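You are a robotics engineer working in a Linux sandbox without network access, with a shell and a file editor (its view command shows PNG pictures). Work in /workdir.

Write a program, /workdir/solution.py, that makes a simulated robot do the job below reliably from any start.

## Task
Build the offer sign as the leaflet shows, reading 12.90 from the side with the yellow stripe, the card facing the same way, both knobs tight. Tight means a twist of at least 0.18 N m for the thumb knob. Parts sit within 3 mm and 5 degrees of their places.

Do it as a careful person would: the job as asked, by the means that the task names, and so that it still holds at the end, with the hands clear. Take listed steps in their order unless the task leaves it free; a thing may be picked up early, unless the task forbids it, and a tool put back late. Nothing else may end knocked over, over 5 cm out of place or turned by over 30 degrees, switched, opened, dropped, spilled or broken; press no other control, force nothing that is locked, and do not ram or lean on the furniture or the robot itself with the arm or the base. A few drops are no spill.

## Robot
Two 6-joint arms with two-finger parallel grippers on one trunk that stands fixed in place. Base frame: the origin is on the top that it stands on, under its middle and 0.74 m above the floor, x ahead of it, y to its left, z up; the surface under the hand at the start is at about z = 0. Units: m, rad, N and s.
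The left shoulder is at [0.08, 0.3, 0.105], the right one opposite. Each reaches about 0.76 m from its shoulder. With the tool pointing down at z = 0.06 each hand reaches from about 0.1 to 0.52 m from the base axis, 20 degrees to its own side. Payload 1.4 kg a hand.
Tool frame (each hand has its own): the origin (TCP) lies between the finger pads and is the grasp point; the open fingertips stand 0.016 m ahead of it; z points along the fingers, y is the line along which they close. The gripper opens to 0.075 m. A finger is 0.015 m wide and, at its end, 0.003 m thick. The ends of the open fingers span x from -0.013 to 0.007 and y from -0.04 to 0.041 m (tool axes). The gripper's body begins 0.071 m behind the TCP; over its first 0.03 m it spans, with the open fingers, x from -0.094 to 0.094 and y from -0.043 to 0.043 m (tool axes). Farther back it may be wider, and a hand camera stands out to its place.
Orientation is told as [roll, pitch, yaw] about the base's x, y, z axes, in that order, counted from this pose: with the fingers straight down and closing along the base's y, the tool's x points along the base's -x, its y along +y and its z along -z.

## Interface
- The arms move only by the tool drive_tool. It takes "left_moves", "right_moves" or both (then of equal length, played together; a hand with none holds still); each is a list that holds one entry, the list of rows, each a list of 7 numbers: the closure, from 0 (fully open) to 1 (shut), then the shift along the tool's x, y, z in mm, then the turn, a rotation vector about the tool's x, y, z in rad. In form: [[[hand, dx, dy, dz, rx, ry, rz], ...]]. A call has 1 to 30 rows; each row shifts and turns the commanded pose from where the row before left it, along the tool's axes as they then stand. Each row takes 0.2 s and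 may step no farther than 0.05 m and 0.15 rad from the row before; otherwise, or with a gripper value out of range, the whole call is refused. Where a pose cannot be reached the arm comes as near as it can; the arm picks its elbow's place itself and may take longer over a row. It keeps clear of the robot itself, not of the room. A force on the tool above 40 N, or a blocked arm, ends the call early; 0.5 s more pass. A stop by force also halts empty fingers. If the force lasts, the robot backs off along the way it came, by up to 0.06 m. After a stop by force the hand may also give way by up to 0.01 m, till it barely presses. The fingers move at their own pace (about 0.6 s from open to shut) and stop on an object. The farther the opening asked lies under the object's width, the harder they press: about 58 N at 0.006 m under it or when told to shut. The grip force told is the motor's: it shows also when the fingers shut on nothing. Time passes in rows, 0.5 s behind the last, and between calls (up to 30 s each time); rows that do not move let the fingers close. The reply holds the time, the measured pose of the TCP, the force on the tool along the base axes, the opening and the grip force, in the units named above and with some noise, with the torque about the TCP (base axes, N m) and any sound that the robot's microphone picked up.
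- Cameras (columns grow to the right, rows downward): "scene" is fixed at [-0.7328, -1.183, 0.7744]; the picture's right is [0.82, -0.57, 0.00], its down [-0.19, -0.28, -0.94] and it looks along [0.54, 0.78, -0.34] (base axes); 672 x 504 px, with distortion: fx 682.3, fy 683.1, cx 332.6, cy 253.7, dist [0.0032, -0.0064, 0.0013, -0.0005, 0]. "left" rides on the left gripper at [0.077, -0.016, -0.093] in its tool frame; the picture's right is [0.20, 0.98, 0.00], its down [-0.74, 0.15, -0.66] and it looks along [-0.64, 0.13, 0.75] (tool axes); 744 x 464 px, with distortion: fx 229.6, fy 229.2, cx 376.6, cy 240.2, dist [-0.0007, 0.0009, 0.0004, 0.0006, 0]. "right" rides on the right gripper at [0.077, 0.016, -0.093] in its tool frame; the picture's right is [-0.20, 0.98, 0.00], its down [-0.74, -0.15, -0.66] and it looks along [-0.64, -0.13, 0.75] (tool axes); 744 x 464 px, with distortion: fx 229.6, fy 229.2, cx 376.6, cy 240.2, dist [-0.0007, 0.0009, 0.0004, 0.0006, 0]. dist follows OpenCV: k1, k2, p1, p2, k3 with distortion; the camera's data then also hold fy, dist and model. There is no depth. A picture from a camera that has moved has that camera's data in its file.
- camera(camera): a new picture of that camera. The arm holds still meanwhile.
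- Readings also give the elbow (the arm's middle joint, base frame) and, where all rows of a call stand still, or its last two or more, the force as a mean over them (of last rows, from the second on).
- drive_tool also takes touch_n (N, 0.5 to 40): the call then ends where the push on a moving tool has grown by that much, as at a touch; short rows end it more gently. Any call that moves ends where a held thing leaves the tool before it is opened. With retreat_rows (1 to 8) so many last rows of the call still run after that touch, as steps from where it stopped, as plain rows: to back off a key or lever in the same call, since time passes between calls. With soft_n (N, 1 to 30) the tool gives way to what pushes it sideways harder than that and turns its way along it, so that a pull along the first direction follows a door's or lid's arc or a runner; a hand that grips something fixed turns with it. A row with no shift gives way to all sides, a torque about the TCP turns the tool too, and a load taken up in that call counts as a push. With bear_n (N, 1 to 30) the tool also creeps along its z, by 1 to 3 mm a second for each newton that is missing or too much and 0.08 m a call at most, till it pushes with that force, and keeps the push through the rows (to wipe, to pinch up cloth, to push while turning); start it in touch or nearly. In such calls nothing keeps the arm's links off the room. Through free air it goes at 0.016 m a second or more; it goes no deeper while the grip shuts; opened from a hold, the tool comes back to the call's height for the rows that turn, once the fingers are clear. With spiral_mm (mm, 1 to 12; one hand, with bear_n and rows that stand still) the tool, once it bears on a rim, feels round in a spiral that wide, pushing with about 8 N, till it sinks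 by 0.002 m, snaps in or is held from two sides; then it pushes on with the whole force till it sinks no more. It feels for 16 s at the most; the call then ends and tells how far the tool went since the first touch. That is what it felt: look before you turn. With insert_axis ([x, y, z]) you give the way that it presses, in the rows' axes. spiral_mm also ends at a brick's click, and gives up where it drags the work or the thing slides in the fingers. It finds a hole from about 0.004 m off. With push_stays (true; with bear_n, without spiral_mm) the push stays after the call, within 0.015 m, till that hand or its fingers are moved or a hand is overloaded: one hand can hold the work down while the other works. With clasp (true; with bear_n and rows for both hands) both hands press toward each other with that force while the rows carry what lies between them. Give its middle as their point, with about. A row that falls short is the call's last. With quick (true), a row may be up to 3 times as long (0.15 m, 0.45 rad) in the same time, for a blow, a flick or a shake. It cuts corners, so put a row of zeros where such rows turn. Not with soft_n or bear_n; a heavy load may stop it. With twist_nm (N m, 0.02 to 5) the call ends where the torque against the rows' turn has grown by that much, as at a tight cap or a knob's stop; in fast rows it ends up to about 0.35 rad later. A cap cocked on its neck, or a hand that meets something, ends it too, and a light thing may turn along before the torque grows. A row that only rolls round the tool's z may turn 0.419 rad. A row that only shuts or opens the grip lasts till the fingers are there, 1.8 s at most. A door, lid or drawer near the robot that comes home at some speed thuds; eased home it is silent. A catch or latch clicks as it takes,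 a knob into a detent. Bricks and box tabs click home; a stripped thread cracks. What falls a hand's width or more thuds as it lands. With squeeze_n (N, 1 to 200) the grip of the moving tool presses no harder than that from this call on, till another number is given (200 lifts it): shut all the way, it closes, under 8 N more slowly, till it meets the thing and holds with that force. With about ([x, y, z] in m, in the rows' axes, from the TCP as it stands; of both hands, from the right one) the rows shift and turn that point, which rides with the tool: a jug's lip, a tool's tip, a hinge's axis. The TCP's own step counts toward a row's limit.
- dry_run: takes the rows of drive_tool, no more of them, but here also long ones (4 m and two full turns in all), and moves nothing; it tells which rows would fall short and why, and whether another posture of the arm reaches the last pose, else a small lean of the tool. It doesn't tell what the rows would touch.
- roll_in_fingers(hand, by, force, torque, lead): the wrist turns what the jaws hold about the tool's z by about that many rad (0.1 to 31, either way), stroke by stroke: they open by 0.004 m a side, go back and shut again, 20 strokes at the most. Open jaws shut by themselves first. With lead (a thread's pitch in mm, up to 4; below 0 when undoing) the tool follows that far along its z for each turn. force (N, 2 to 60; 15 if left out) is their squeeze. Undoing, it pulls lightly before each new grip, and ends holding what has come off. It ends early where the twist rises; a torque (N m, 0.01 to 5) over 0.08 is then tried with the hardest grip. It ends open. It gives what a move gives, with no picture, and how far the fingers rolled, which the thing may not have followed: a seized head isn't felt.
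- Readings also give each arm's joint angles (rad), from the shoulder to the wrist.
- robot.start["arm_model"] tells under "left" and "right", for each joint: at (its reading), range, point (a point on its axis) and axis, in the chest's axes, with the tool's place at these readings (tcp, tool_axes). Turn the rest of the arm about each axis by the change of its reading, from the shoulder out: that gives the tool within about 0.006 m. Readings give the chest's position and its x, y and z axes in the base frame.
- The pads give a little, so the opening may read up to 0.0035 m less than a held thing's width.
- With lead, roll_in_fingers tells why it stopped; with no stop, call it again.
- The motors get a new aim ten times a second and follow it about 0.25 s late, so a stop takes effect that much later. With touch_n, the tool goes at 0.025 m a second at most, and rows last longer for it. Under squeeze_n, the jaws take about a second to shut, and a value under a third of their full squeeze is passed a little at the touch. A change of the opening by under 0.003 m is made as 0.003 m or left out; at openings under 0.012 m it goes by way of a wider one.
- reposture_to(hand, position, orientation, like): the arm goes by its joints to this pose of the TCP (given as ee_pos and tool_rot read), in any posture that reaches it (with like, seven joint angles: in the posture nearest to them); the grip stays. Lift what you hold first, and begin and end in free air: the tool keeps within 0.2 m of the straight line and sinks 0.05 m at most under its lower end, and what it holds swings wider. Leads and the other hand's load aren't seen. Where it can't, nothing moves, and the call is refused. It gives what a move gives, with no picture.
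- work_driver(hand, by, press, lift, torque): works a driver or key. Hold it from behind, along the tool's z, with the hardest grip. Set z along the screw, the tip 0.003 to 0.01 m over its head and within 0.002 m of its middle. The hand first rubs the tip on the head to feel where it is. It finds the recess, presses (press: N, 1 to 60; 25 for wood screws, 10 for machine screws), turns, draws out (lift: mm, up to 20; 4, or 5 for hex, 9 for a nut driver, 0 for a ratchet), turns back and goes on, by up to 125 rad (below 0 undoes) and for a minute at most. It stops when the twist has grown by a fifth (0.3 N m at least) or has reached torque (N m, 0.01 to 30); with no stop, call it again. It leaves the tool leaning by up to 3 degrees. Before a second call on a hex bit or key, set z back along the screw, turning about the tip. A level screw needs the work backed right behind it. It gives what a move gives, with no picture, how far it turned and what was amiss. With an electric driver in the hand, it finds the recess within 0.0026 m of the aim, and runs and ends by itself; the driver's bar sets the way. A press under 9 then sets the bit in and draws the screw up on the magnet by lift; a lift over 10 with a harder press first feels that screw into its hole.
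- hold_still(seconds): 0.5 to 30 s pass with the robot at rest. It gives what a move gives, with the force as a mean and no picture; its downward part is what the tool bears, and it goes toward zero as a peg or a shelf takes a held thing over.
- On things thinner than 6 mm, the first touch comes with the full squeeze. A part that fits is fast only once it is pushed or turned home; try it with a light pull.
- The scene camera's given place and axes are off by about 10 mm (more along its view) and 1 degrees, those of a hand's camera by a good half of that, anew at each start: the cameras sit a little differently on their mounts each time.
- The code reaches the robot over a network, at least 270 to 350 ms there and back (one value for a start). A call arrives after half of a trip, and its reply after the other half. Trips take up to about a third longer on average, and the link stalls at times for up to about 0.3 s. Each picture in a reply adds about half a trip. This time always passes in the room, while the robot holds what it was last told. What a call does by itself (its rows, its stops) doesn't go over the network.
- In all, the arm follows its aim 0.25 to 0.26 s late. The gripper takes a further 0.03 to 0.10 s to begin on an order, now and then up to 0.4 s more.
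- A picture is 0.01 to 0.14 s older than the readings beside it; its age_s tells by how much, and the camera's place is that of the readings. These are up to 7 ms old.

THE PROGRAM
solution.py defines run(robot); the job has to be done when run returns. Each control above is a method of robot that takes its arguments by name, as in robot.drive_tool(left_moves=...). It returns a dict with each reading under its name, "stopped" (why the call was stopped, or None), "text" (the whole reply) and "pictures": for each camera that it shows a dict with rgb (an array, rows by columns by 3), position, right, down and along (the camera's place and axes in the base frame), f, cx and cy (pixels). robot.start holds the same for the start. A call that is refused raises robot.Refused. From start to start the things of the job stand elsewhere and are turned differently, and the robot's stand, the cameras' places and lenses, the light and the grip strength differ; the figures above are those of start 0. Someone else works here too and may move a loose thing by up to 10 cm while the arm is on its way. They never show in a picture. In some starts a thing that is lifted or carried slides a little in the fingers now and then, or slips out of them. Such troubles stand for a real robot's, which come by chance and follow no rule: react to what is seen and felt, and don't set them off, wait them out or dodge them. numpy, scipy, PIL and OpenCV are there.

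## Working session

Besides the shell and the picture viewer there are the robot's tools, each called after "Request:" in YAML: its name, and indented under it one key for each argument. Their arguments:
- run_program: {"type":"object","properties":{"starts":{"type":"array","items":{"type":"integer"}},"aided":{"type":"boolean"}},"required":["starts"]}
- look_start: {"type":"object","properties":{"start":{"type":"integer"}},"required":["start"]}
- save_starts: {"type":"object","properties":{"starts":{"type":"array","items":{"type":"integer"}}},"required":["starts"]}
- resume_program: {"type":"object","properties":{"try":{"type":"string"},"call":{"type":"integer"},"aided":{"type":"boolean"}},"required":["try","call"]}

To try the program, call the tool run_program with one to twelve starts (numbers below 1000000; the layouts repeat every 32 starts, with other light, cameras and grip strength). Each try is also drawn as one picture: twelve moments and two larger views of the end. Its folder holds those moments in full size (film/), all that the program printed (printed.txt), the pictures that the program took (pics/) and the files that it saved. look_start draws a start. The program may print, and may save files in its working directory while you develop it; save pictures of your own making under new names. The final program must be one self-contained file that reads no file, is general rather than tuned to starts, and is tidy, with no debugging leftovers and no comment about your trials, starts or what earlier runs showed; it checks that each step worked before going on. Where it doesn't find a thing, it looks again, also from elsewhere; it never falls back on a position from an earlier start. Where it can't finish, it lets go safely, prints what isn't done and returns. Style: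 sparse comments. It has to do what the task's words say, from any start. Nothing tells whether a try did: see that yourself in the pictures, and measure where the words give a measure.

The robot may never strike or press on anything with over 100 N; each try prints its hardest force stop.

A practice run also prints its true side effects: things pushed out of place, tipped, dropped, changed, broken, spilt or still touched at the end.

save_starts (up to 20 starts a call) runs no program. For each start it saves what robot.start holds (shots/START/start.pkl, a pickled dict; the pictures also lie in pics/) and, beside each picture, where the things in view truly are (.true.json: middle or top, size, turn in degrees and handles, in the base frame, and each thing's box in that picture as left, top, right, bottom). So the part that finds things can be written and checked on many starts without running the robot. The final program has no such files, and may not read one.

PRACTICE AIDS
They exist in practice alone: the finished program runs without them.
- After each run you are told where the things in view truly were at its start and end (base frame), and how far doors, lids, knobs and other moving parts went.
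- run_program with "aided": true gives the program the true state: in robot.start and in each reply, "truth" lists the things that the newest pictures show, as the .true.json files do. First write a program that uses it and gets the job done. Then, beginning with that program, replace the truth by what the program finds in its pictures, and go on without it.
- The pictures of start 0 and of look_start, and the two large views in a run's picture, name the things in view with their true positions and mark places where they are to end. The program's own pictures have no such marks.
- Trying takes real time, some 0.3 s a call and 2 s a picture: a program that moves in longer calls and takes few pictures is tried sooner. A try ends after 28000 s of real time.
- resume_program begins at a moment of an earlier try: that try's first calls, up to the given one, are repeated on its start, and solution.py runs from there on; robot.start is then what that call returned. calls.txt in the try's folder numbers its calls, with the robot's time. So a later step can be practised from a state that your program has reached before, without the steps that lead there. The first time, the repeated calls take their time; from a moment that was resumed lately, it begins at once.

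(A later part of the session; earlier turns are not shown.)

```bash
cd /workdir && ls -la . src dev tools runs | head -100 && wc -l src/*.py && cat tools/build.py && cat src/a_geom.py src/b_arm.py
```

```text
.:
total 112
drwxr-xr-x 11 agent agent  4096 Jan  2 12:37 .
drwxr-xr-x 22 root  root   4096 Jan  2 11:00 ..
drwxr-xr-x  2 agent agent  4096 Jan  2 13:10 data
drwxr-xr-x  2 agent agent  4096 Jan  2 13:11 dev
drwxr-xr-x  2 agent agent  4096 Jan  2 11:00 pics
drwxr-xr-x 23 agent agent  4096 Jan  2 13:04 runs
drwxr-xr-x 34 agent agent  4096 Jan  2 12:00 shots
-rw-r--r--  1 agent agent 68407 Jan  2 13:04 solution.py
drwxr-xr-x  2 agent agent  4096 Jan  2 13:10 src
drwxr-xr-x  3 agent agent  4096 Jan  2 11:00 start0
drwxr-xr-x  2 agent agent  4096 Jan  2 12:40 tools
drwxr-xr-x  2 agent agent  4096 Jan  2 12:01 view

dev:
total 48
drwxr-xr-x  2 agent agent 4096 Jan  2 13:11 .
drwxr-xr-x 11 agent agent 4096 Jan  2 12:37 ..
-rw-r--r--  1 agent agent 3418 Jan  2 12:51 common.py
-rw-r--r--  1 agent agent  920 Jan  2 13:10 lay.py
-rw-r--r--  1 agent agent 1441 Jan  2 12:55 off.py
-rw-r--r--  1 agent agent 1513 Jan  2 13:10 plans.py
-rw-r--r--  1 agent agent 1700 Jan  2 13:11 plans2.py
-rw-r--r--  1 agent agent 1141 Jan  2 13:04 r_hand.py
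-rw-r--r--  1 agent agent 1287 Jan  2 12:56 r_settle.py
-rw-r--r--  1 agent agent  596 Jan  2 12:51 r_survey.py
-rw-r--r--  1 agent agent  982 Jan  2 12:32 rec.py
-rw-r--r--  1 agent agent 1401 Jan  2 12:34 survey.py

runs:
total 92
drwxr-xr-x 23 agent agent 4096 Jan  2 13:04 .
drwxr-xr-x 11 agent agent 4096 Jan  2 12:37 ..
drwxr-xr-x  3 agent agent 4096 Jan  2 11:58 002_start1
drwxr-xr-x  4 agent agent 4096 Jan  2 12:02 004_start1
drwxr-xr-x  4 agent agent 4096 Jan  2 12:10 005_start1
drwxr-xr-x  4 agent agent 4096 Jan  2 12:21 006_start1
drwxr-xr-x  4 agent agent 4096 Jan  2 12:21 006_start33
drwxr-xr-x  4 agent agent 4096 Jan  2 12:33 007_start0
drwxr-xr-x  4 agent agent 4096 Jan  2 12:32 007_start30
drwxr-xr-x  4 agent agent 4096 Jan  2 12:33 007_start6
drwxr-xr-x  4 agent agent 4096 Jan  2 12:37 008_start1
drwxr-xr-x  4 agent agent 4096 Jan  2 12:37 008_start2
drwxr-xr-x  4 agent agent 4096 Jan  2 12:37 008_start3
drwxr-xr-x  4 agent agent 4096 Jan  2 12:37 008_start30
drwxr-xr-x  4 agent agent 4096 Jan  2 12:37 008_start4
drwxr-xr-x  4 agent agent 4096 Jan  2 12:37 008_start5
drwxr-xr-x  4 agent agent 4096 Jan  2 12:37 008_start6
drwxr-xr-x  4 agent agent 4096 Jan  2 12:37 008_start7
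drwxr-xr-x  4 agent agent 4096 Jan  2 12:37 008_start8
drwxr-xr-x  4 agent agent 4096 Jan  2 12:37 008_start9
drwxr-xr-x  4 agent agent 4096 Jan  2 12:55 009_start1
drwxr-xr-x  3 agent agent 4096 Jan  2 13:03 010_start1
drwxr-xr-x  4 agent agent 4096 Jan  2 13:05 011_start1

src:
total 112
drwxr-xr-x  2 agent agent 4096 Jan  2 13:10 .
drwxr-xr-x 11 agent agent 4096 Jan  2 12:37 ..
-rw-r--r--  1 agent agent 2730 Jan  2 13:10 a_geom.py
-rw-r--r--  1 agent agent 8305 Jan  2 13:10 b_arm.py
-rw-r--r--  1 agent agent 6379 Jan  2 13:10 c_shapes.py
-rw-r--r--  1 agent agent 5099 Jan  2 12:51 d_picture.py
-rw-r--r--  1 agent agent 3508 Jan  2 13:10 e_belief.py
-rw-r--r--  1 agent agent 8936 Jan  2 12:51 f_track.py
-rw-r--r--  1 agent agent 9167 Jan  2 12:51 g_sight.py
-rw-r--r--  1 agent agent 8744 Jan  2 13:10 h_plan.py
-rw-r--r--  1 agent agent 6548 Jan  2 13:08 i_drive.py
-rw-r--r--  1 agent agent 8669 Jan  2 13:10 j_survey.py
-rw-r--r--  1 agent agent 8982 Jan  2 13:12 k_grasp.py

tools:
total 72
drwxr-xr-x  2 agent agent  4096 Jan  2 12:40 .
drwxr-xr-x 11 agent agent  4096 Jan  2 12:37 ..
-rw-r--r--  1 agent agent  1817 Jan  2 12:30 a_geom.py
-rw-r--r--  1 agent agent   685 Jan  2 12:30 build.py
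-rw-r--r--  1 agent agent  4525 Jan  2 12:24 fingerfit.py
-rw-r--r--  1 agent agent  4357 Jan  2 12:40 fingerfit2.py
-rw-r--r--  1 agent agent 11880 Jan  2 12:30 fit0.py
-rw-r--r--  1 agent agent  1188 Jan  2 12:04 kin0.py
-rw-r--r--  1 agent agent  5491 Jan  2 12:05 lib0.py
-rw-r--r--  1 agent agent   794 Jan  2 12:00 mont.py
-rw-r--r--  1 agent agent  1458 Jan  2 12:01 plan_view.py
-rw-r--r--  1 agent agent   271 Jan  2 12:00 truth.py
-rw-r--r--  1 agent agent   676 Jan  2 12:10 zoom.py
  112 src/a_geom.py
  182 src/b_arm.py
  127 src/c_shapes.py
   97 src/d_picture.py
   85 src/e_belief.py
  167 src/f_track.py
  165 src/g_sight.py
  165 src/h_plan.py
  128 src/i_drive.py
  171 src/j_survey.py
  157 src/k_grasp.py
 1556 total
import glob,sys,os
def source(extra=()):
    return '\n\n'.join(open(f).read().rstrip('\n')+'\n' for f in sorted(glob.glob('/workdir/src/[a-z]_*.py'))+list(extra))
def load(extra=()):
    """build the library as module 'sol'"""
    os.makedirs('/tmp/b',exist_ok=True);p='/tmp/b/sol%d.py'%os.getpid();open(p,'w').write(source(extra))
    import importlib.util
    sp=importlib.util.spec_from_file_location('sol',p);m=importlib.util.module_from_spec(sp);sys.modules['sol']=m;sp.loader.exec_module(m)
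    import numpy as np;np.set_printoptions(precision=4,suppress=True,linewidth=170)
    return m
if __name__=='__main__':
    open('/workdir/solution.py','w').write(source(sys.argv[1:]))
"""Build the offer sign: posts, tile rail, 12.90, card rail, card, top rail and two knobs."""
import copy
import heapq
import itertools
from collections import namedtuple
from functools import cache, cached_property

import cv2
import numpy as np
from scipy.optimize import linear_sum_assignment
from scipy.spatial.transform import Rotation

EX, EY, EZ = np.eye(3)
MM = 0.001
RNG = np.random.default_rng(0)


class Trouble(Exception):
    """A step did not work out; the job looks again and tries anew."""


# ---------------------------------------------------------------- geometry

def rot(axis, angle):
    c, s = np.cos(angle), np.sin(angle)
    i, j = (axis + 1) % 3, (axis + 2) % 3
    R = np.zeros(np.shape(angle) + (3, 3))
    R[..., axis, axis] = 1
    R[..., i, i] = R[..., j, j] = c
    R[..., j, i], R[..., i, j] = s, -s
    return R


def exp_rot(v):
    v = np.array(v, float)
    return Rotation.from_rotvec(v.reshape(-1, 3)).as_matrix().reshape(v.shape + (3,))


def log_rot(R):
    return Rotation.from_matrix(R.reshape(-1, 3, 3).copy()).as_rotvec().reshape(R.shape[:-1])


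def frame(p=(0, 0, 0), R=np.eye(3)):
    T = np.zeros(np.broadcast_shapes(np.shape(p)[:-1], R.shape[:-2]) + (4, 4))
    T[..., :3, :3], T[..., :3, 3], T[..., 3, 3] = R, p, 1
    return T


def pos(T):
    return T[..., :3, 3]


def axes(T):
    return T[..., :3, :3]


def turned(R, v):
    return (R @ np.asarray(v, float)[..., None])[..., 0]


def inv(T):
    back = axes(T).swapaxes(-1, -2)
    return frame(-turned(back, pos(T)), back)


def apply(T, points):
    points = np.asarray(points, float)
    if points.ndim == 1:
        return turned(axes(T), points) + pos(T)
    return points @ axes(T).swapaxes(-1, -2) + pos(T)[..., None, :]


def shifted(T, d):
    return frame(pos(T) + d, axes(T))


def nudged(T, d):
    """T shifted by d[:3] and turned about its own origin by d[3:], both in the outer axes."""
    return frame(pos(T) + d[..., :3], exp_rot(d[..., 3:]) @ axes(T))


def between(A, B):
    return np.concatenate([pos(B) - pos(A), log_rot(axes(B) @ axes(A).swapaxes(-1, -2))], -1)


def twists(R, centre):
    """Columns: how a shift along, and a turn about, the axes R at centre move the origin."""
    return np.block([[R, np.cross(centre, R.T).T], [np.zeros((3, 3)), R]])


def yaw_of(T):
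    return np.arctan2(T[..., 1, 0], T[..., 0, 0])


def wrap(a, period=2 * np.pi):
    return (a + period / 2) % period - period / 2


def norm(v):
    return np.sqrt(np.einsum("...i,...i", v, v))


def unit(v):
    return v / np.maximum(norm(v), 1e-12)[..., None]


def grid(*values):
    return np.array(list(itertools.product(*values)), float)


def ramp(x, zero, one):
    return np.clip((x - zero) / (one - zero), 0, 1)
# ---------------------------------------------------------------- the arms

DOWN = np.diag([-1.0, 1.0, -1.0])
LOW = np.array([-2.58, -1.535, 0.035, -1.535, -1.535, -2.059])
HIGH = np.array([2.58, 2.059, 3.054, 1.535, 1.535, 2.059])
UPPER_ARM, FOREARM, WRIST_DROP = 0.264, np.array([0.245, 0, 0.06]), 0.074
ELBOW_BEND = np.arctan2(FOREARM[2], FOREARM[0])
WRIST_TO_TCP = np.array([0.044, 0, 0.1663])
STIFFNESS = np.array([80.0, 80, 80, 10, 10, 10])
FRICTION_LAG = np.array([7, 15, 14, 14, 12, 11]) * 1e-3
FULL_GAP = 0.075

# Rows of an arm's calibration: per joint an offset, a drift, sag under weight, play against the
# travel, play under weight and a gain; then the mount's and the camera's six small errors.
OFFSET, DRIFT, SAG, PLAY, SLACK, GAIN, MOUNT, LENS = range(8)
CAL_MEAN, CAL_SPREAD = np.zeros((2, 8, 6))
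CAL_MEAN[SAG] = np.array([0, 0.8, 2, 4, 1, 0]) * 1e-3
CAL_MEAN[PLAY] = np.array([-3, -1.2, -0.5, -1, -2, -2.5]) * 1e-3
CAL_SPREAD[:] = np.array([[25, 25, 25, 25, 25, 25], [1, 1, 1.2, 2, 2, 2], [0, 1, 1.5, 3, 3, 3],
                          [2, 1.2, 1, 1.5, 2, 2], [0, 0.5, 0.5, 3, 2, 3], [3, 3, 3, 3, 3, 3],
                          [8, 8, 8, 22, 22, 22], [5, 5, 5, 7, 7, 7]]) * 1e-3


def chain(q):
    """Joint points, joint axes and the tool's frame, counted from the shoulder."""
    q = np.moveaxis(q, -1, 0)
    swing = rot(2, q[0])
    wrist = swing @ rot(1, q[1] + q[2] + q[3] - np.pi)
    hand = wrist @ rot(0, q[4])
    R = hand @ rot(2, q[5]) @ DOWN
    shoulder = 0.02 * swing[..., 0]
    elbow = shoulder + UPPER_ARM * (swing @ rot(1, q[1]))[..., 2]
    knuckle = elbow + swing @ rot(1, q[1] + q[2] - np.pi / 2) @ FOREARM
    centre = knuckle - WRIST_DROP * wrist[..., 2]
    points = np.stack([0 * shoulder, shoulder, elbow, knuckle, centre, centre], -2)
    pitch = swing[..., 1]
    spindles = np.stack([swing[..., 2], pitch, pitch, pitch, wrist[..., 0], hand[..., 2]], -2)
    return points, spindles, frame(centre + R @ WRIST_TO_TCP, R)


def joint_angles(T):
    """Inverse of chain; NaN where the pose is out of reach."""
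    centre = pos(T) - axes(T) @ WRIST_TO_TCP
    swing = np.arctan2(centre[..., 1], centre[..., 0])
    M = rot(2, -swing) @ axes(T) @ DOWN
    pitch = np.arctan2(M[..., 0, 2], M[..., 2, 2])
    r = norm(centre[..., :2]) - 0.02 + WRIST_DROP * np.sin(pitch)
    z = centre[..., 2] + WRIST_DROP * np.cos(pitch)
    fore = norm(FOREARM)
    c = (r * r + z * z - UPPER_ARM ** 2 - fore ** 2) / (2 * UPPER_ARM * fore)
    bend = np.arccos(np.where((abs(c) < 1) & (norm(centre[..., :2]) > 0.05), c, np.nan))
    lean = np.arctan2(r, z) - np.arctan2(fore * np.sin(bend), UPPER_ARM + fore * np.cos(bend))
    elbow = bend + ELBOW_BEND
    return np.stack([swing, lean, elbow, pitch + np.pi - lean - elbow,
                     -np.arcsin(np.clip(M[..., 1, 2], -1, 1)),
                     np.arctan2(M[..., 1, 0], M[..., 1, 1])], -1)


def within_limits(q, margin=0.05):
    return ((q > LOW + margin) & (q < HIGH - margin)).all(-1) & (q[..., 2] > ELBOW_BEND + 0.2)


def weight_torque(q):
    points, spindles, tool = chain(q)
    centres = np.concatenate([(points[..., 1:5, :] + points[..., 2:, :]) / 2,
                              apply(tool, [[-0.04, 0, -0.095]])], -2)
    weights = -9.81 * np.array([1.47, 0.98, 0.47, 0.35, 0.6])
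    borne = np.triu(np.ones((6, 6)))[:, 1:] * weights
    levers = borne @ centres - borne.sum(1)[:, None] * points
    return (np.cross(levers, EZ) * spindles).sum(-1)


def finger_thickness(z):
    return np.interp(z, [-0.053, -0.012, 0.016], [0.0245, 0.0072, 0.0023])


def finger_back(z):
    return np.interp(z, [-0.065, -0.042, 0.016], [-0.09, -0.053, -0.006])


def finger_balls():
    balls = []
    for z in np.array([14.5, 9, 3, -4, -12, -21, -31, -43, -57]) * MM:
        r = finger_thickness(z) / 2
        back, front = finger_back(z) + r, 0.007 - r
        count = int((front - back) / max(1.8 * r, 0.007)) + 2
        balls += [(x, r, z, r) for x in np.linspace(back, front, count)]
    return np.array(balls)


FINGER, LIMB_BALLS = finger_balls(), 13
PALM = np.vstack([grid(np.linspace(-0.085, -0.003, 6), [-0.034, -0.016, 0, 0.016, 0.034], [-0.079], [0.0105]),
                  grid([-0.044], [0], [-0.105, -0.13, -0.16, -0.19], [0.033]),
                  [(x, -0.003 - 0.17 * x, -0.111, 0.007) for x in np.arange(0, 0.07, 0.011)],
                  [(0.088, -0.019, -0.106, 0.017)]])


def pose_told(reply, name):
    turn = Rotation.from_euler("xyz", reply[name + "_tool_rot"]).as_matrix()
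    return frame(reply[name + "_ee_pos"], turn @ DOWN)


def camera_told(shot):
    return frame(shot["position"], exp_rot(log_rot(np.array([shot["right"], shot["down"], shot["along"]]).T)))


class Arm:
    """An arm's state as read, and its true shape as far as the pictures have told it."""

    def __init__(self, name, index):
        self.name, self.side = name, 1 if name == "left" else -1
        self.home = np.array([0.06, 0.3 * self.side, 0.105])
        self.cal, self.slots = CAL_MEAN.copy(), index + np.arange(CAL_MEAN.size).reshape(8, 6)
        self.q = self.aim = self.goal = None
        self.way, self.lean, self.seen_at, self.bias = np.zeros((4, 6))
        self.lag = FRICTION_LAG.copy()
        self.gap, self.closure, self.held = FULL_GAP, 0.0, None

    def read(self, reply):
        q = np.array(reply[self.name + "_joint angles"])[[0, 1, 3, 4, 5, 6]]
        self.q = (q - [0, 0, 0, 0, np.pi / 2, 0]) * [-self.side, 1, 1, 1, self.side, self.side]
        self.gap = reply[self.name + "_finger_gap"]
        self.read_pose(pose_told(reply, self.name))

    def read_pose(self, T):
        """A told pose has finer steps than the told joint angles."""
        q = joint_angles(shifted(T, -self.home))
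        if abs(q - self.q).max() < 0.1:
            self.q = q

    def terms(self, q, way):
        torque, one = weight_torque(q), np.ones_like(q)
        return np.stack([one, one, torque, way * one, np.tanh(torque / 0.03),
                         q - [0, 0.5, 1.3, 1, 0, 0]], -2)

    def error(self, q, way):
        return (self.terms(q, way) * self.cal[:MOUNT]).sum(-2)

    def mount(self):
        return nudged(frame(self.home), self.cal[MOUNT])

    def lens(self):
        s = self.side
        R = np.array([[0.2028 * s, 0.9792, 0], [-0.7388, 0.153 * s, -0.6563],
                      [-0.6427, 0.1331 * s, 0.7545]]).T
        return nudged(frame([0.0775, -0.0168 * s, -0.0938], exp_rot(log_rot(R))), self.cal[LENS])

    def links(self, q=None, way=0):
        if q is None:
            q, way = self.q, self.way
        points, spindles, tool = chain(q + self.error(q, way))
        mount = self.mount()
        return apply(mount, points), spindles @ axes(mount).T, mount @ tool

    def tool(self, q=None, way=0):
        return self.links(q, way)[2]

    def solve(self, T, way=0):
        """The readings at which the tool truly stands at T."""
        q = joint_angles(inv(self.mount()) @ T)
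        return q - self.error(q - self.cal[OFFSET], way)

    def jacobian(self, q, way=0):
        points, spindles, _ = self.links(q, way)
        return np.vstack([np.cross(points, spindles).T, spindles.T])

    def balls(self, q, gap):
        """Centres and radii of balls that fill the arm, the fingers first."""
        points, spindles, tool = self.links(q)
        hand = np.vstack([FINGER, FINGER * [1, -1, 1, 1], PALM * [1, self.side, 1, 1]])
        spread = np.repeat([EY / 2, -EY / 2, 0 * EY], [len(FINGER), len(FINGER), len(PALM)], 0)
        shoulder, elbow, knuckle, centre = np.moveaxis(points[..., 1:5, :], -2, 0)
        bow = unit(np.cross(knuckle - elbow, spindles[..., 2, :]))
        motor = spindles[..., 4, :]
        limbs = [(shoulder + t * (elbow - shoulder), 0.048) for t in (0.4, 0.6, 0.8, 1)]
        limbs += [(elbow + t * (knuckle - elbow) + 0.045 * (1 - t) * bow, 0.04)
                  for t in (0.2, 0.36, 0.52, 0.68, 0.84)]
        limbs += [(knuckle, 0.048), (centre + 0.045 * motor, 0.036), (centre + 0.08 * motor, 0.039),
                  ((knuckle + centre) / 2 + 0.04 * motor, 0.036)]
        centres = np.concatenate([apply(tool, hand[:, :3] + np.multiply.outer(gap, spread)),
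                                  np.stack([c for c, _ in limbs], -2)], -2)
        return centres, np.r_[hand[:, 3], [r for _, r in limbs]]
```

```bash
cd /workdir && cat src/c_shapes.py src/d_picture.py src/e_belief.py
```

```text
# ---------------------------------------------------------------- the parts' shapes

DARK, WHITE, RED, YELLOW, GREEN, WOOD, METAL = range(7)
QUARTER = np.pi / 2


class Shape:
    """Edges to be found in pictures, boxes to keep clear of, and a coloured skin.

    It is given in mm with z from the foot, and kept in m about its middle. x runs along
    the part, and its printed side faces -y.
    """

    def __init__(self, size, colour):
        self.size, self.colour = np.array(size) * MM, colour
        self.edges, self.boxes = np.zeros((0, 13)), np.zeros((0, 6))
        self.skin, self.halo = np.zeros((0, 7)), np.zeros((0, 10))
        self.badge, self.lift = None, 0.028

    def point(self, p):
        return np.asarray(p, float) * MM - self.size[2] / 2 * EZ

    def edge(self, a, b, face, other, outline_only=False):
        self.edges = np.vstack([self.edges, np.r_[self.point(a), self.point(b), face, other, outline_only]])

    def box(self, size, at=(0, 0, 0), edges=True, foot=True, painted=True):
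        half = np.array(size) / 2
        middle = at + half[2] * EZ
        self.boxes = np.vstack([self.boxes, np.r_[self.point(middle), half * MM]])
        for i, j, k in ((0, 1, 2), (1, 2, 0), (2, 0, 1)):
            u, v, w = np.eye(3)[[i, j, k]]
            for a, b in grid([-1, 1], [-1, 1]):
                centre = middle + a * half[i] * u + b * half[j] * v
                if edges and (foot or centre[2] > at[2]):
                    self.edge(centre - half[k] * w, centre + half[k] * w, a * u, b * v)
                for t in spaced(size[k], 30, 2) if painted else ():
                    p = self.point(centre + 5 * (a * u + b * v) + t * w)
                    self.halo = np.vstack([self.halo, np.r_[p, a * u, b * v, min(size[k] / 2, 30)]])
            for a in (-1, 1) if painted else ():
                face = self.spots(middle + a * half[k] * w, size[i] * u, size[j] * v, a * w)
                self.skin = np.vstack([self.skin, face])
        return self

    def spots(self, middle, u, v, face):
        steps = grid(*(spaced(norm(side), 26, 1 + (norm(side) > 10) + (norm(side) > 26)) for side in (u, v)))
        area = norm(u) * norm(v) / len(steps)
        return np.array([np.r_[self.point(middle + a * unit(u) + b * unit(v)), face, area] for a, b in steps])

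    def loop(self, corners, face):
        for a, b in zip(corners, np.roll(corners, -1, 0)):
            self.edge(a, b, face, face)
        return self

    def patch(self, middle, size, face=EZ, colour=None):
        u, v = size[0] * EX, size[1] * np.cross(face, EX)
        if colour is not None:
            kept = (self.skin[:, 3:6] @ face < 0.5) | (
                abs((self.skin[:, :3] - self.point(middle)) @ unit(np.array([u, v])).T)
                > (np.array(size) / 2 + 2) * MM).any(1)
            self.skin = self.skin[kept]
            self.badge = colour, self.spots(middle, u, v, face)
        return self.loop([middle + (a * u + b * v) / 2 for a, b in ((-1, -1), (1, -1), (1, 1), (-1, 1))], face)

    def rod(self, radius, foot, top, rims):
        spokes = rot(2, np.arange(25) * np.pi / 12)[..., 0]
        faces = unit(spokes[:-1] + spokes[1:])
        for k in range(24):
            a, b = radius * spokes[k:k + 2]
            self.edge(a + foot * EZ, a + top * EZ, faces[k], faces[k - 1], outline_only=True)
            for z, end in ((top, EZ), (foot, -EZ))[:rims]:
                self.edge(a + z * EZ, b + z * EZ, faces[k], end)
        return self

    @cached_property
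    def rim(self):
        """Points all over the shape's edges, to test it against obstacles while it is carried."""
        return np.vstack([box[:3] + grid(*(np.linspace(-h, h, int(h / 0.011) + 2) for h in box[3:]))
                          for box in self.boxes])

    def resting(self, turns):
        """The shape's poses on the table, turned as given."""
        return frame(abs(turns[..., 2, :]) @ self.size[:, None] / 2 * EZ, turns)


def spaced(length, step, least):
    count = max(round(length / step), least)
    return ((np.arange(count) + 0.5) / count - 0.5) * length


def rail(height, colour):
    return Shape((236, 24, height), colour).box((236, 24, height))


SPAN = 100
BASE = Shape((260, 96, 36), DARK).box((260, 96, 12)).patch((0, -34.3, 12), (120, 16.6), EZ, YELLOW)
TILE_RAIL = rail(14, RED).patch((0, 0, 14), (160, 15))
CARD_RAIL = rail(20, WHITE).patch((0, 0, 20), (171, 4.6))
TOP_RAIL = rail(12, DARK)
for end in (-SPAN, SPAN):
    BASE.box((26, 26, 24), (end, 0, 12), foot=False, painted=False).patch((end, 0, 36), (14, 14))
    TILE_RAIL.patch((end, 0, 14), (12.7, 12.7)).patch((end, 0, 0), (12.7, 12.7), -EZ)
    CARD_RAIL.patch((end, 0, 20), (12.8, 12.8)).patch((end, 0, 0), (12.8, 12.8), -EZ)
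    TOP_RAIL.loop(3.75 * rot(2, np.arange(8) * np.pi / 4)[..., 0] + (end, 0, 12), EZ)
POST = (Shape((20, 20, 170), METAL).box((12, 12, 146)).box((20, 20, 2.5), (0, 0, 18), painted=False)
        .rod(3, 146, 170, rims=1).box((5, 5, 24), (0, 0, 146), edges=False, painted=False))
HOLDER = Shape((200, 80, 24), WOOD).box((200, 80, 24))
CARD = Shape((170, 4, 62), WHITE).box((170, 4, 62)).patch((-55, -2, 30.5), (50, 49), -EY, GREEN)
KNOB = Shape((28, 28, 20), DARK).rod(14, 6.5, 20, rims=2).box((23, 23, 20), edges=False)
TILE_WIDTHS = {"1": 31, "2": 35, ".": 17, "9": 36, "0": 37, "3": 34, "6": 36}
TILES = {mark: Shape((width, 14, 50), YELLOW).box((width, 14, 50)) for mark, width in TILE_WIDTHS.items()}
LEAFLET = (Shape((420, 2, 297), WHITE).box((420, 2, 297))
           .box((420, 70, 200), (0, 36, 0), edges=False, painted=False))
LEAFLET_LEAN = rot(0, -0.47)


def open_fingers(side):
    """The edges of the open fingers that stand out against the room in the hand's own camera."""
    shape, toward_lens = Shape((0, 0, 0), METAL), unit(np.array([0.7, 0, -0.7]))
    lines = [(k, a, b) for k in (-1, 1) for a, b in (((7, 2.85, 15), (7, 7.63, -12)),
                                                     ((7, 7.63, -12), (7, 23, -48.7)),
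                                                     ((-7.1, 0, 14.2), (-54.1, 2.36, -41.6)))]
    lines += [(1, (6, 0, 15.7), (-6, 0, 14.3)), (-1, (4, 24.4, -62.6), (-27, 24.4, -62.6)),
              (1, (4, 26, -68.8), (-18, 26, -68.8))]
    for k, *ends in lines:
        a, b = (np.array(ends) + [0, 37.45, 0]) * [1, k * side, 1]
        shape.edge(a, b, toward_lens, toward_lens)
    return shape
# ---------------------------------------------------------------- pictures

class Picture:
    """One picture of a hand's camera, with the arm's state when it was taken."""

    def __init__(self, arm, arms, shot):
        self.arm, self.q, self.way, self.gap = arm, arm.q.copy(), arm.way.copy(), arm.gap
        self.rgb = np.asarray(shot["rgb"])
        self.focal = np.array([shot["f"], shot.get("fy", shot["f"])])
        self.centre = np.array([shot["cx"], shot["cy"]])
        self.dist = shot.get("dist", [0] * 5)
        balls = [np.column_stack(other.balls(other.q, other.gap)) for other in arms]
        self.balls = np.vstack([b[-LIMB_BALLS:] if other is arm else b for b, other in zip(balls, arms)])
        self.last = np.array(self.rgb.shape[1::-1]) - 1

    def tool(self):
        return self.arm.tool(self.q, self.way)

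    def pose(self):
        return self.tool() @ self.arm.lens()

    def pixels(self, seen):
        """Where points, given in the camera's axes, show; those behind it fall far outside."""
        ahead = np.maximum(seen[..., 2], 1e-3)
        x, y = np.clip(seen[..., 0] / ahead, -4, 4), np.clip(seen[..., 1] / ahead, -4, 4)
        k1, k2, p1, p2 = self.dist[:4]
        r2 = np.minimum(x * x + y * y, 5)
        swell = 1 + k1 * r2 + k2 * r2 * r2
        u = x * swell + 2 * p1 * x * y + p2 * (r2 + 2 * x * x)
        v = y * swell + 2 * p2 * x * y + p1 * (r2 + 2 * y * y)
        return np.stack([np.where(seen[..., 2] > 0.01, u, 9), v], -1) * self.focal + self.centre

    def lookup(self, image, u):
        whole = np.clip(u + 0.5, 0, self.last).astype(int)
        return image[whole[..., 1], whole[..., 0]]

    def sample(self, u):
        return cv2.remap(self.rgb.astype(np.float32), u.astype(np.float32), None, cv2.INTER_LINEAR)

    def free_of_hand(self, gap):
        """1 where the camera sees past its own hand, 0 there and along the picture's border."""
        free = np.zeros(self.rgb.shape[:2], np.uint8)
        free[3:-3, 3:-3] = 1
        levels = [0.016, -0.012, -0.042, -0.053, -0.072]
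        pieces = [[(x, k * (gap / 2 + t), z) for z in pair for x in (finger_back(z), 0.007)
                   for t in (0, finger_thickness(z) + 0.001)]
                  for pair in zip(levels, levels[1:]) for k in (-1, 1)]
        pieces.append(grid([-0.07, 0.008], [-0.046, 0.046], [-0.069, -0.125]))
        pieces.append(grid([-0.03, 0.008], self.arm.side * (gap / 2 + np.array([-0.036, 0.026])), [-0.0625, -0.072]))
        for piece in pieces:
            outline = self.pixels(apply(inv(self.arm.lens()), piece))
            cv2.fillConvexPoly(free, cv2.convexHull(np.round(outline).astype(np.int32)), 0)
        return cv2.erode(free, np.ones((7, 7), np.uint8))

    @cached_property
    def free(self):
        return self.free_of_hand(self.gap)

    def on_plane(self, u, height):
        """Where the rays through pixels meet a level plane; NaN where they run upward."""
        camera = self.pose()
        rays = np.c_[(u - self.centre) / self.focal, np.ones(len(u))] @ axes(camera).T
        return pos(camera) + rays * (height - camera[2, 3]) / np.where(rays[:, 2:] < -0.02, rays[:, 2:], np.nan)

    def balanced(self):
        """The picture in multiples of the table's colour."""
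        u = grid(range(8, self.last[0], 12), range(8, self.last[1], 12))
        free = self.lookup(self.free, u) > 0
        near = free & (norm(self.on_plane(u, 0)[:, :2] - [0.2, self.pose()[1, 3]]) < 0.4)
        samples = self.lookup(self.rgb, u[near if near.sum() > 60 else free]).astype(float)
        grey = samples.std(1) < 0.2 * samples.mean(1)
        table = np.median(samples[grey] if grey.sum() > 20 else samples, 0)
        return ((self.rgb + 3.0) / (table + 3)).astype(np.float32)

    @cached_property
    def colours(self):
        """How much each pixel is of each colour. Dark and white only count against their surroundings."""
        r, g, b = cv2.split(cv2.GaussianBlur(self.balanced(), (0, 0), 0.6))
        light, rich = np.log((r + g + b) / 3), 1 - b / np.maximum(r, g)
        hue = (g - b) / np.maximum(r - b, 0.02)
        vivid = ramp(rich, 0.22, 0.36)
        yellow = vivid * ramp(hue, 0.6, 0.7) * ramp(hue, 1.4, 1.1)
        red = vivid * ramp(hue, 0.33, 0.22)
        printed = vivid * cv2.morphologyEx(yellow, cv2.MORPH_CLOSE, np.ones((11, 11), np.uint8))
        maps = {DARK: (1 - vivid) * np.clip(-light / 0.35, -1.5, 2.5) - vivid,
                WHITE: (1 - vivid) * np.clip(light / 0.3 + np.minimum(rich, 0.15) / 0.12, -1.5, 3) - vivid,
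                RED: red * (1 - printed),
                YELLOW: printed,
                GREEN: vivid * ramp(hue, 1.4, 2),
                WOOD: vivid * ramp(hue, 0.22, 0.33) * ramp(hue, 0.7, 0.6),
                METAL: (1 - vivid) * np.minimum(abs(light - cv2.blur(light, (41, 41))) / 0.15, 2)}
        return np.stack([maps[colour] for colour in sorted(maps)]).astype(np.float16)

    @cached_property
    def window(self):
        """The part of the picture to aim things at."""
        return cv2.erode(self.free_of_hand(FULL_GAP), np.ones((25, 25), np.uint8))
# ---------------------------------------------------------------- what is where

ON_TABLE = np.array([4, 4, 0.2, 2, 2, 80]) * 1e-3
STANDING = np.array([1.5, 1.5, 0.3, 10, 10, 20]) * 1e-3


class Thing:
    """A part with its pose: in the tool's frame while an arm holds it, else in the room's."""

    def __init__(self, name, shape, slots):
        self.name, self.shape, self.slots = name, shape, slots
        self.T, self.arm = None, None

    def pose(self):
        return self.arm.tool() @ self.T if self.arm else self.T

    def boxes(self, T=None):
        T = self.pose() if T is None else T
        return [(T @ frame(box[:3]), box[3:]) for box in self.shape.boxes]


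class Belief:
    """One Kalman filter over both arms' calibration and the poses of all things."""

    def __init__(self):
        self.arms = [Arm("left", 0), Arm("right", CAL_MEAN.size)]
        self.things = []
        self.cov = np.diag(np.tile(CAL_SPREAD.ravel(), 2) ** 2)

    def known(self):
        return [thing for thing in self.things if thing.T is not None]

    def add(self, name, shape):
        thing = Thing(name, shape, len(self.cov) + np.arange(6))
        self.things.append(thing)
        self.cov = np.pad(self.cov, (0, 6))
        return thing

    def put(self, thing, T, spread=ON_TABLE, arm=None, pivot=None):
        thing.T, thing.arm = T, arm
        self.cov[thing.slots] = self.cov[:, thing.slots] = 0
        self.loosen(thing, spread, pivot)

    def loosen(self, thing, spread, pivot=None):
        """Allow for a shift, and for a turn about pivot, that has not been seen."""
        moves = twists(np.eye(3), np.zeros(3) if pivot is None else pivot - pos(thing.T)) * spread
        self.cov[np.ix_(thing.slots, thing.slots)] += moves @ moves.T

    def wander(self, arm, q):
        """What the calibration does not explain fades as the arm moves on."""
        keep = 0.97 * np.exp(-abs(q - arm.seen_at).sum() / 0.6)
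        slots = arm.slots[DRIFT]
        arm.cal[DRIFT] *= keep
        self.cov[slots] *= keep
        self.cov[:, slots] *= keep
        self.cov[slots, slots] += (1 - keep ** 2) * CAL_SPREAD[DRIFT] ** 2
        arm.seen_at = q.copy()

    def tool_twists(self, arm, q, way):
        J = np.zeros((6, len(self.cov)))
        J[:, arm.slots[:MOUNT]] = arm.jacobian(q, way)[:, None] * arm.terms(q, way)
        J[:, arm.slots[MOUNT]] = twists(np.eye(3), pos(arm.mount()))
        return J

    def seen_from(self, picture, thing):
        """How the filter's state moves a thing against a picture's camera."""
        J = -self.tool_twists(picture.arm, picture.q, picture.way)
        J[:, picture.arm.slots[LENS]] = -twists(axes(picture.tool()), pos(picture.pose()))
        place = pos(thing.pose())
        if thing.arm:
            J += self.tool_twists(thing.arm, thing.arm.q, thing.arm.way)
        J[:, thing.slots] = twists(axes(thing.arm.tool()) if thing.arm else np.eye(3), place)
        return twists(np.eye(3), -place) @ J

    def correct(self, J, information, pull):
        """Take in a measurement of J @ state, given as information and information @ value."""
        cross = self.cov @ J.T
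        gain = cross @ np.linalg.inv(np.eye(6) + information @ J @ cross)
        change = gain @ pull
        self.cov -= gain @ information @ cross.T
        self.cov = (self.cov + self.cov.T) / 2
        for arm in self.arms:
            arm.cal += change[arm.slots]
        for thing in self.known():
            thing.T = nudged(thing.T, change[thing.slots])
```

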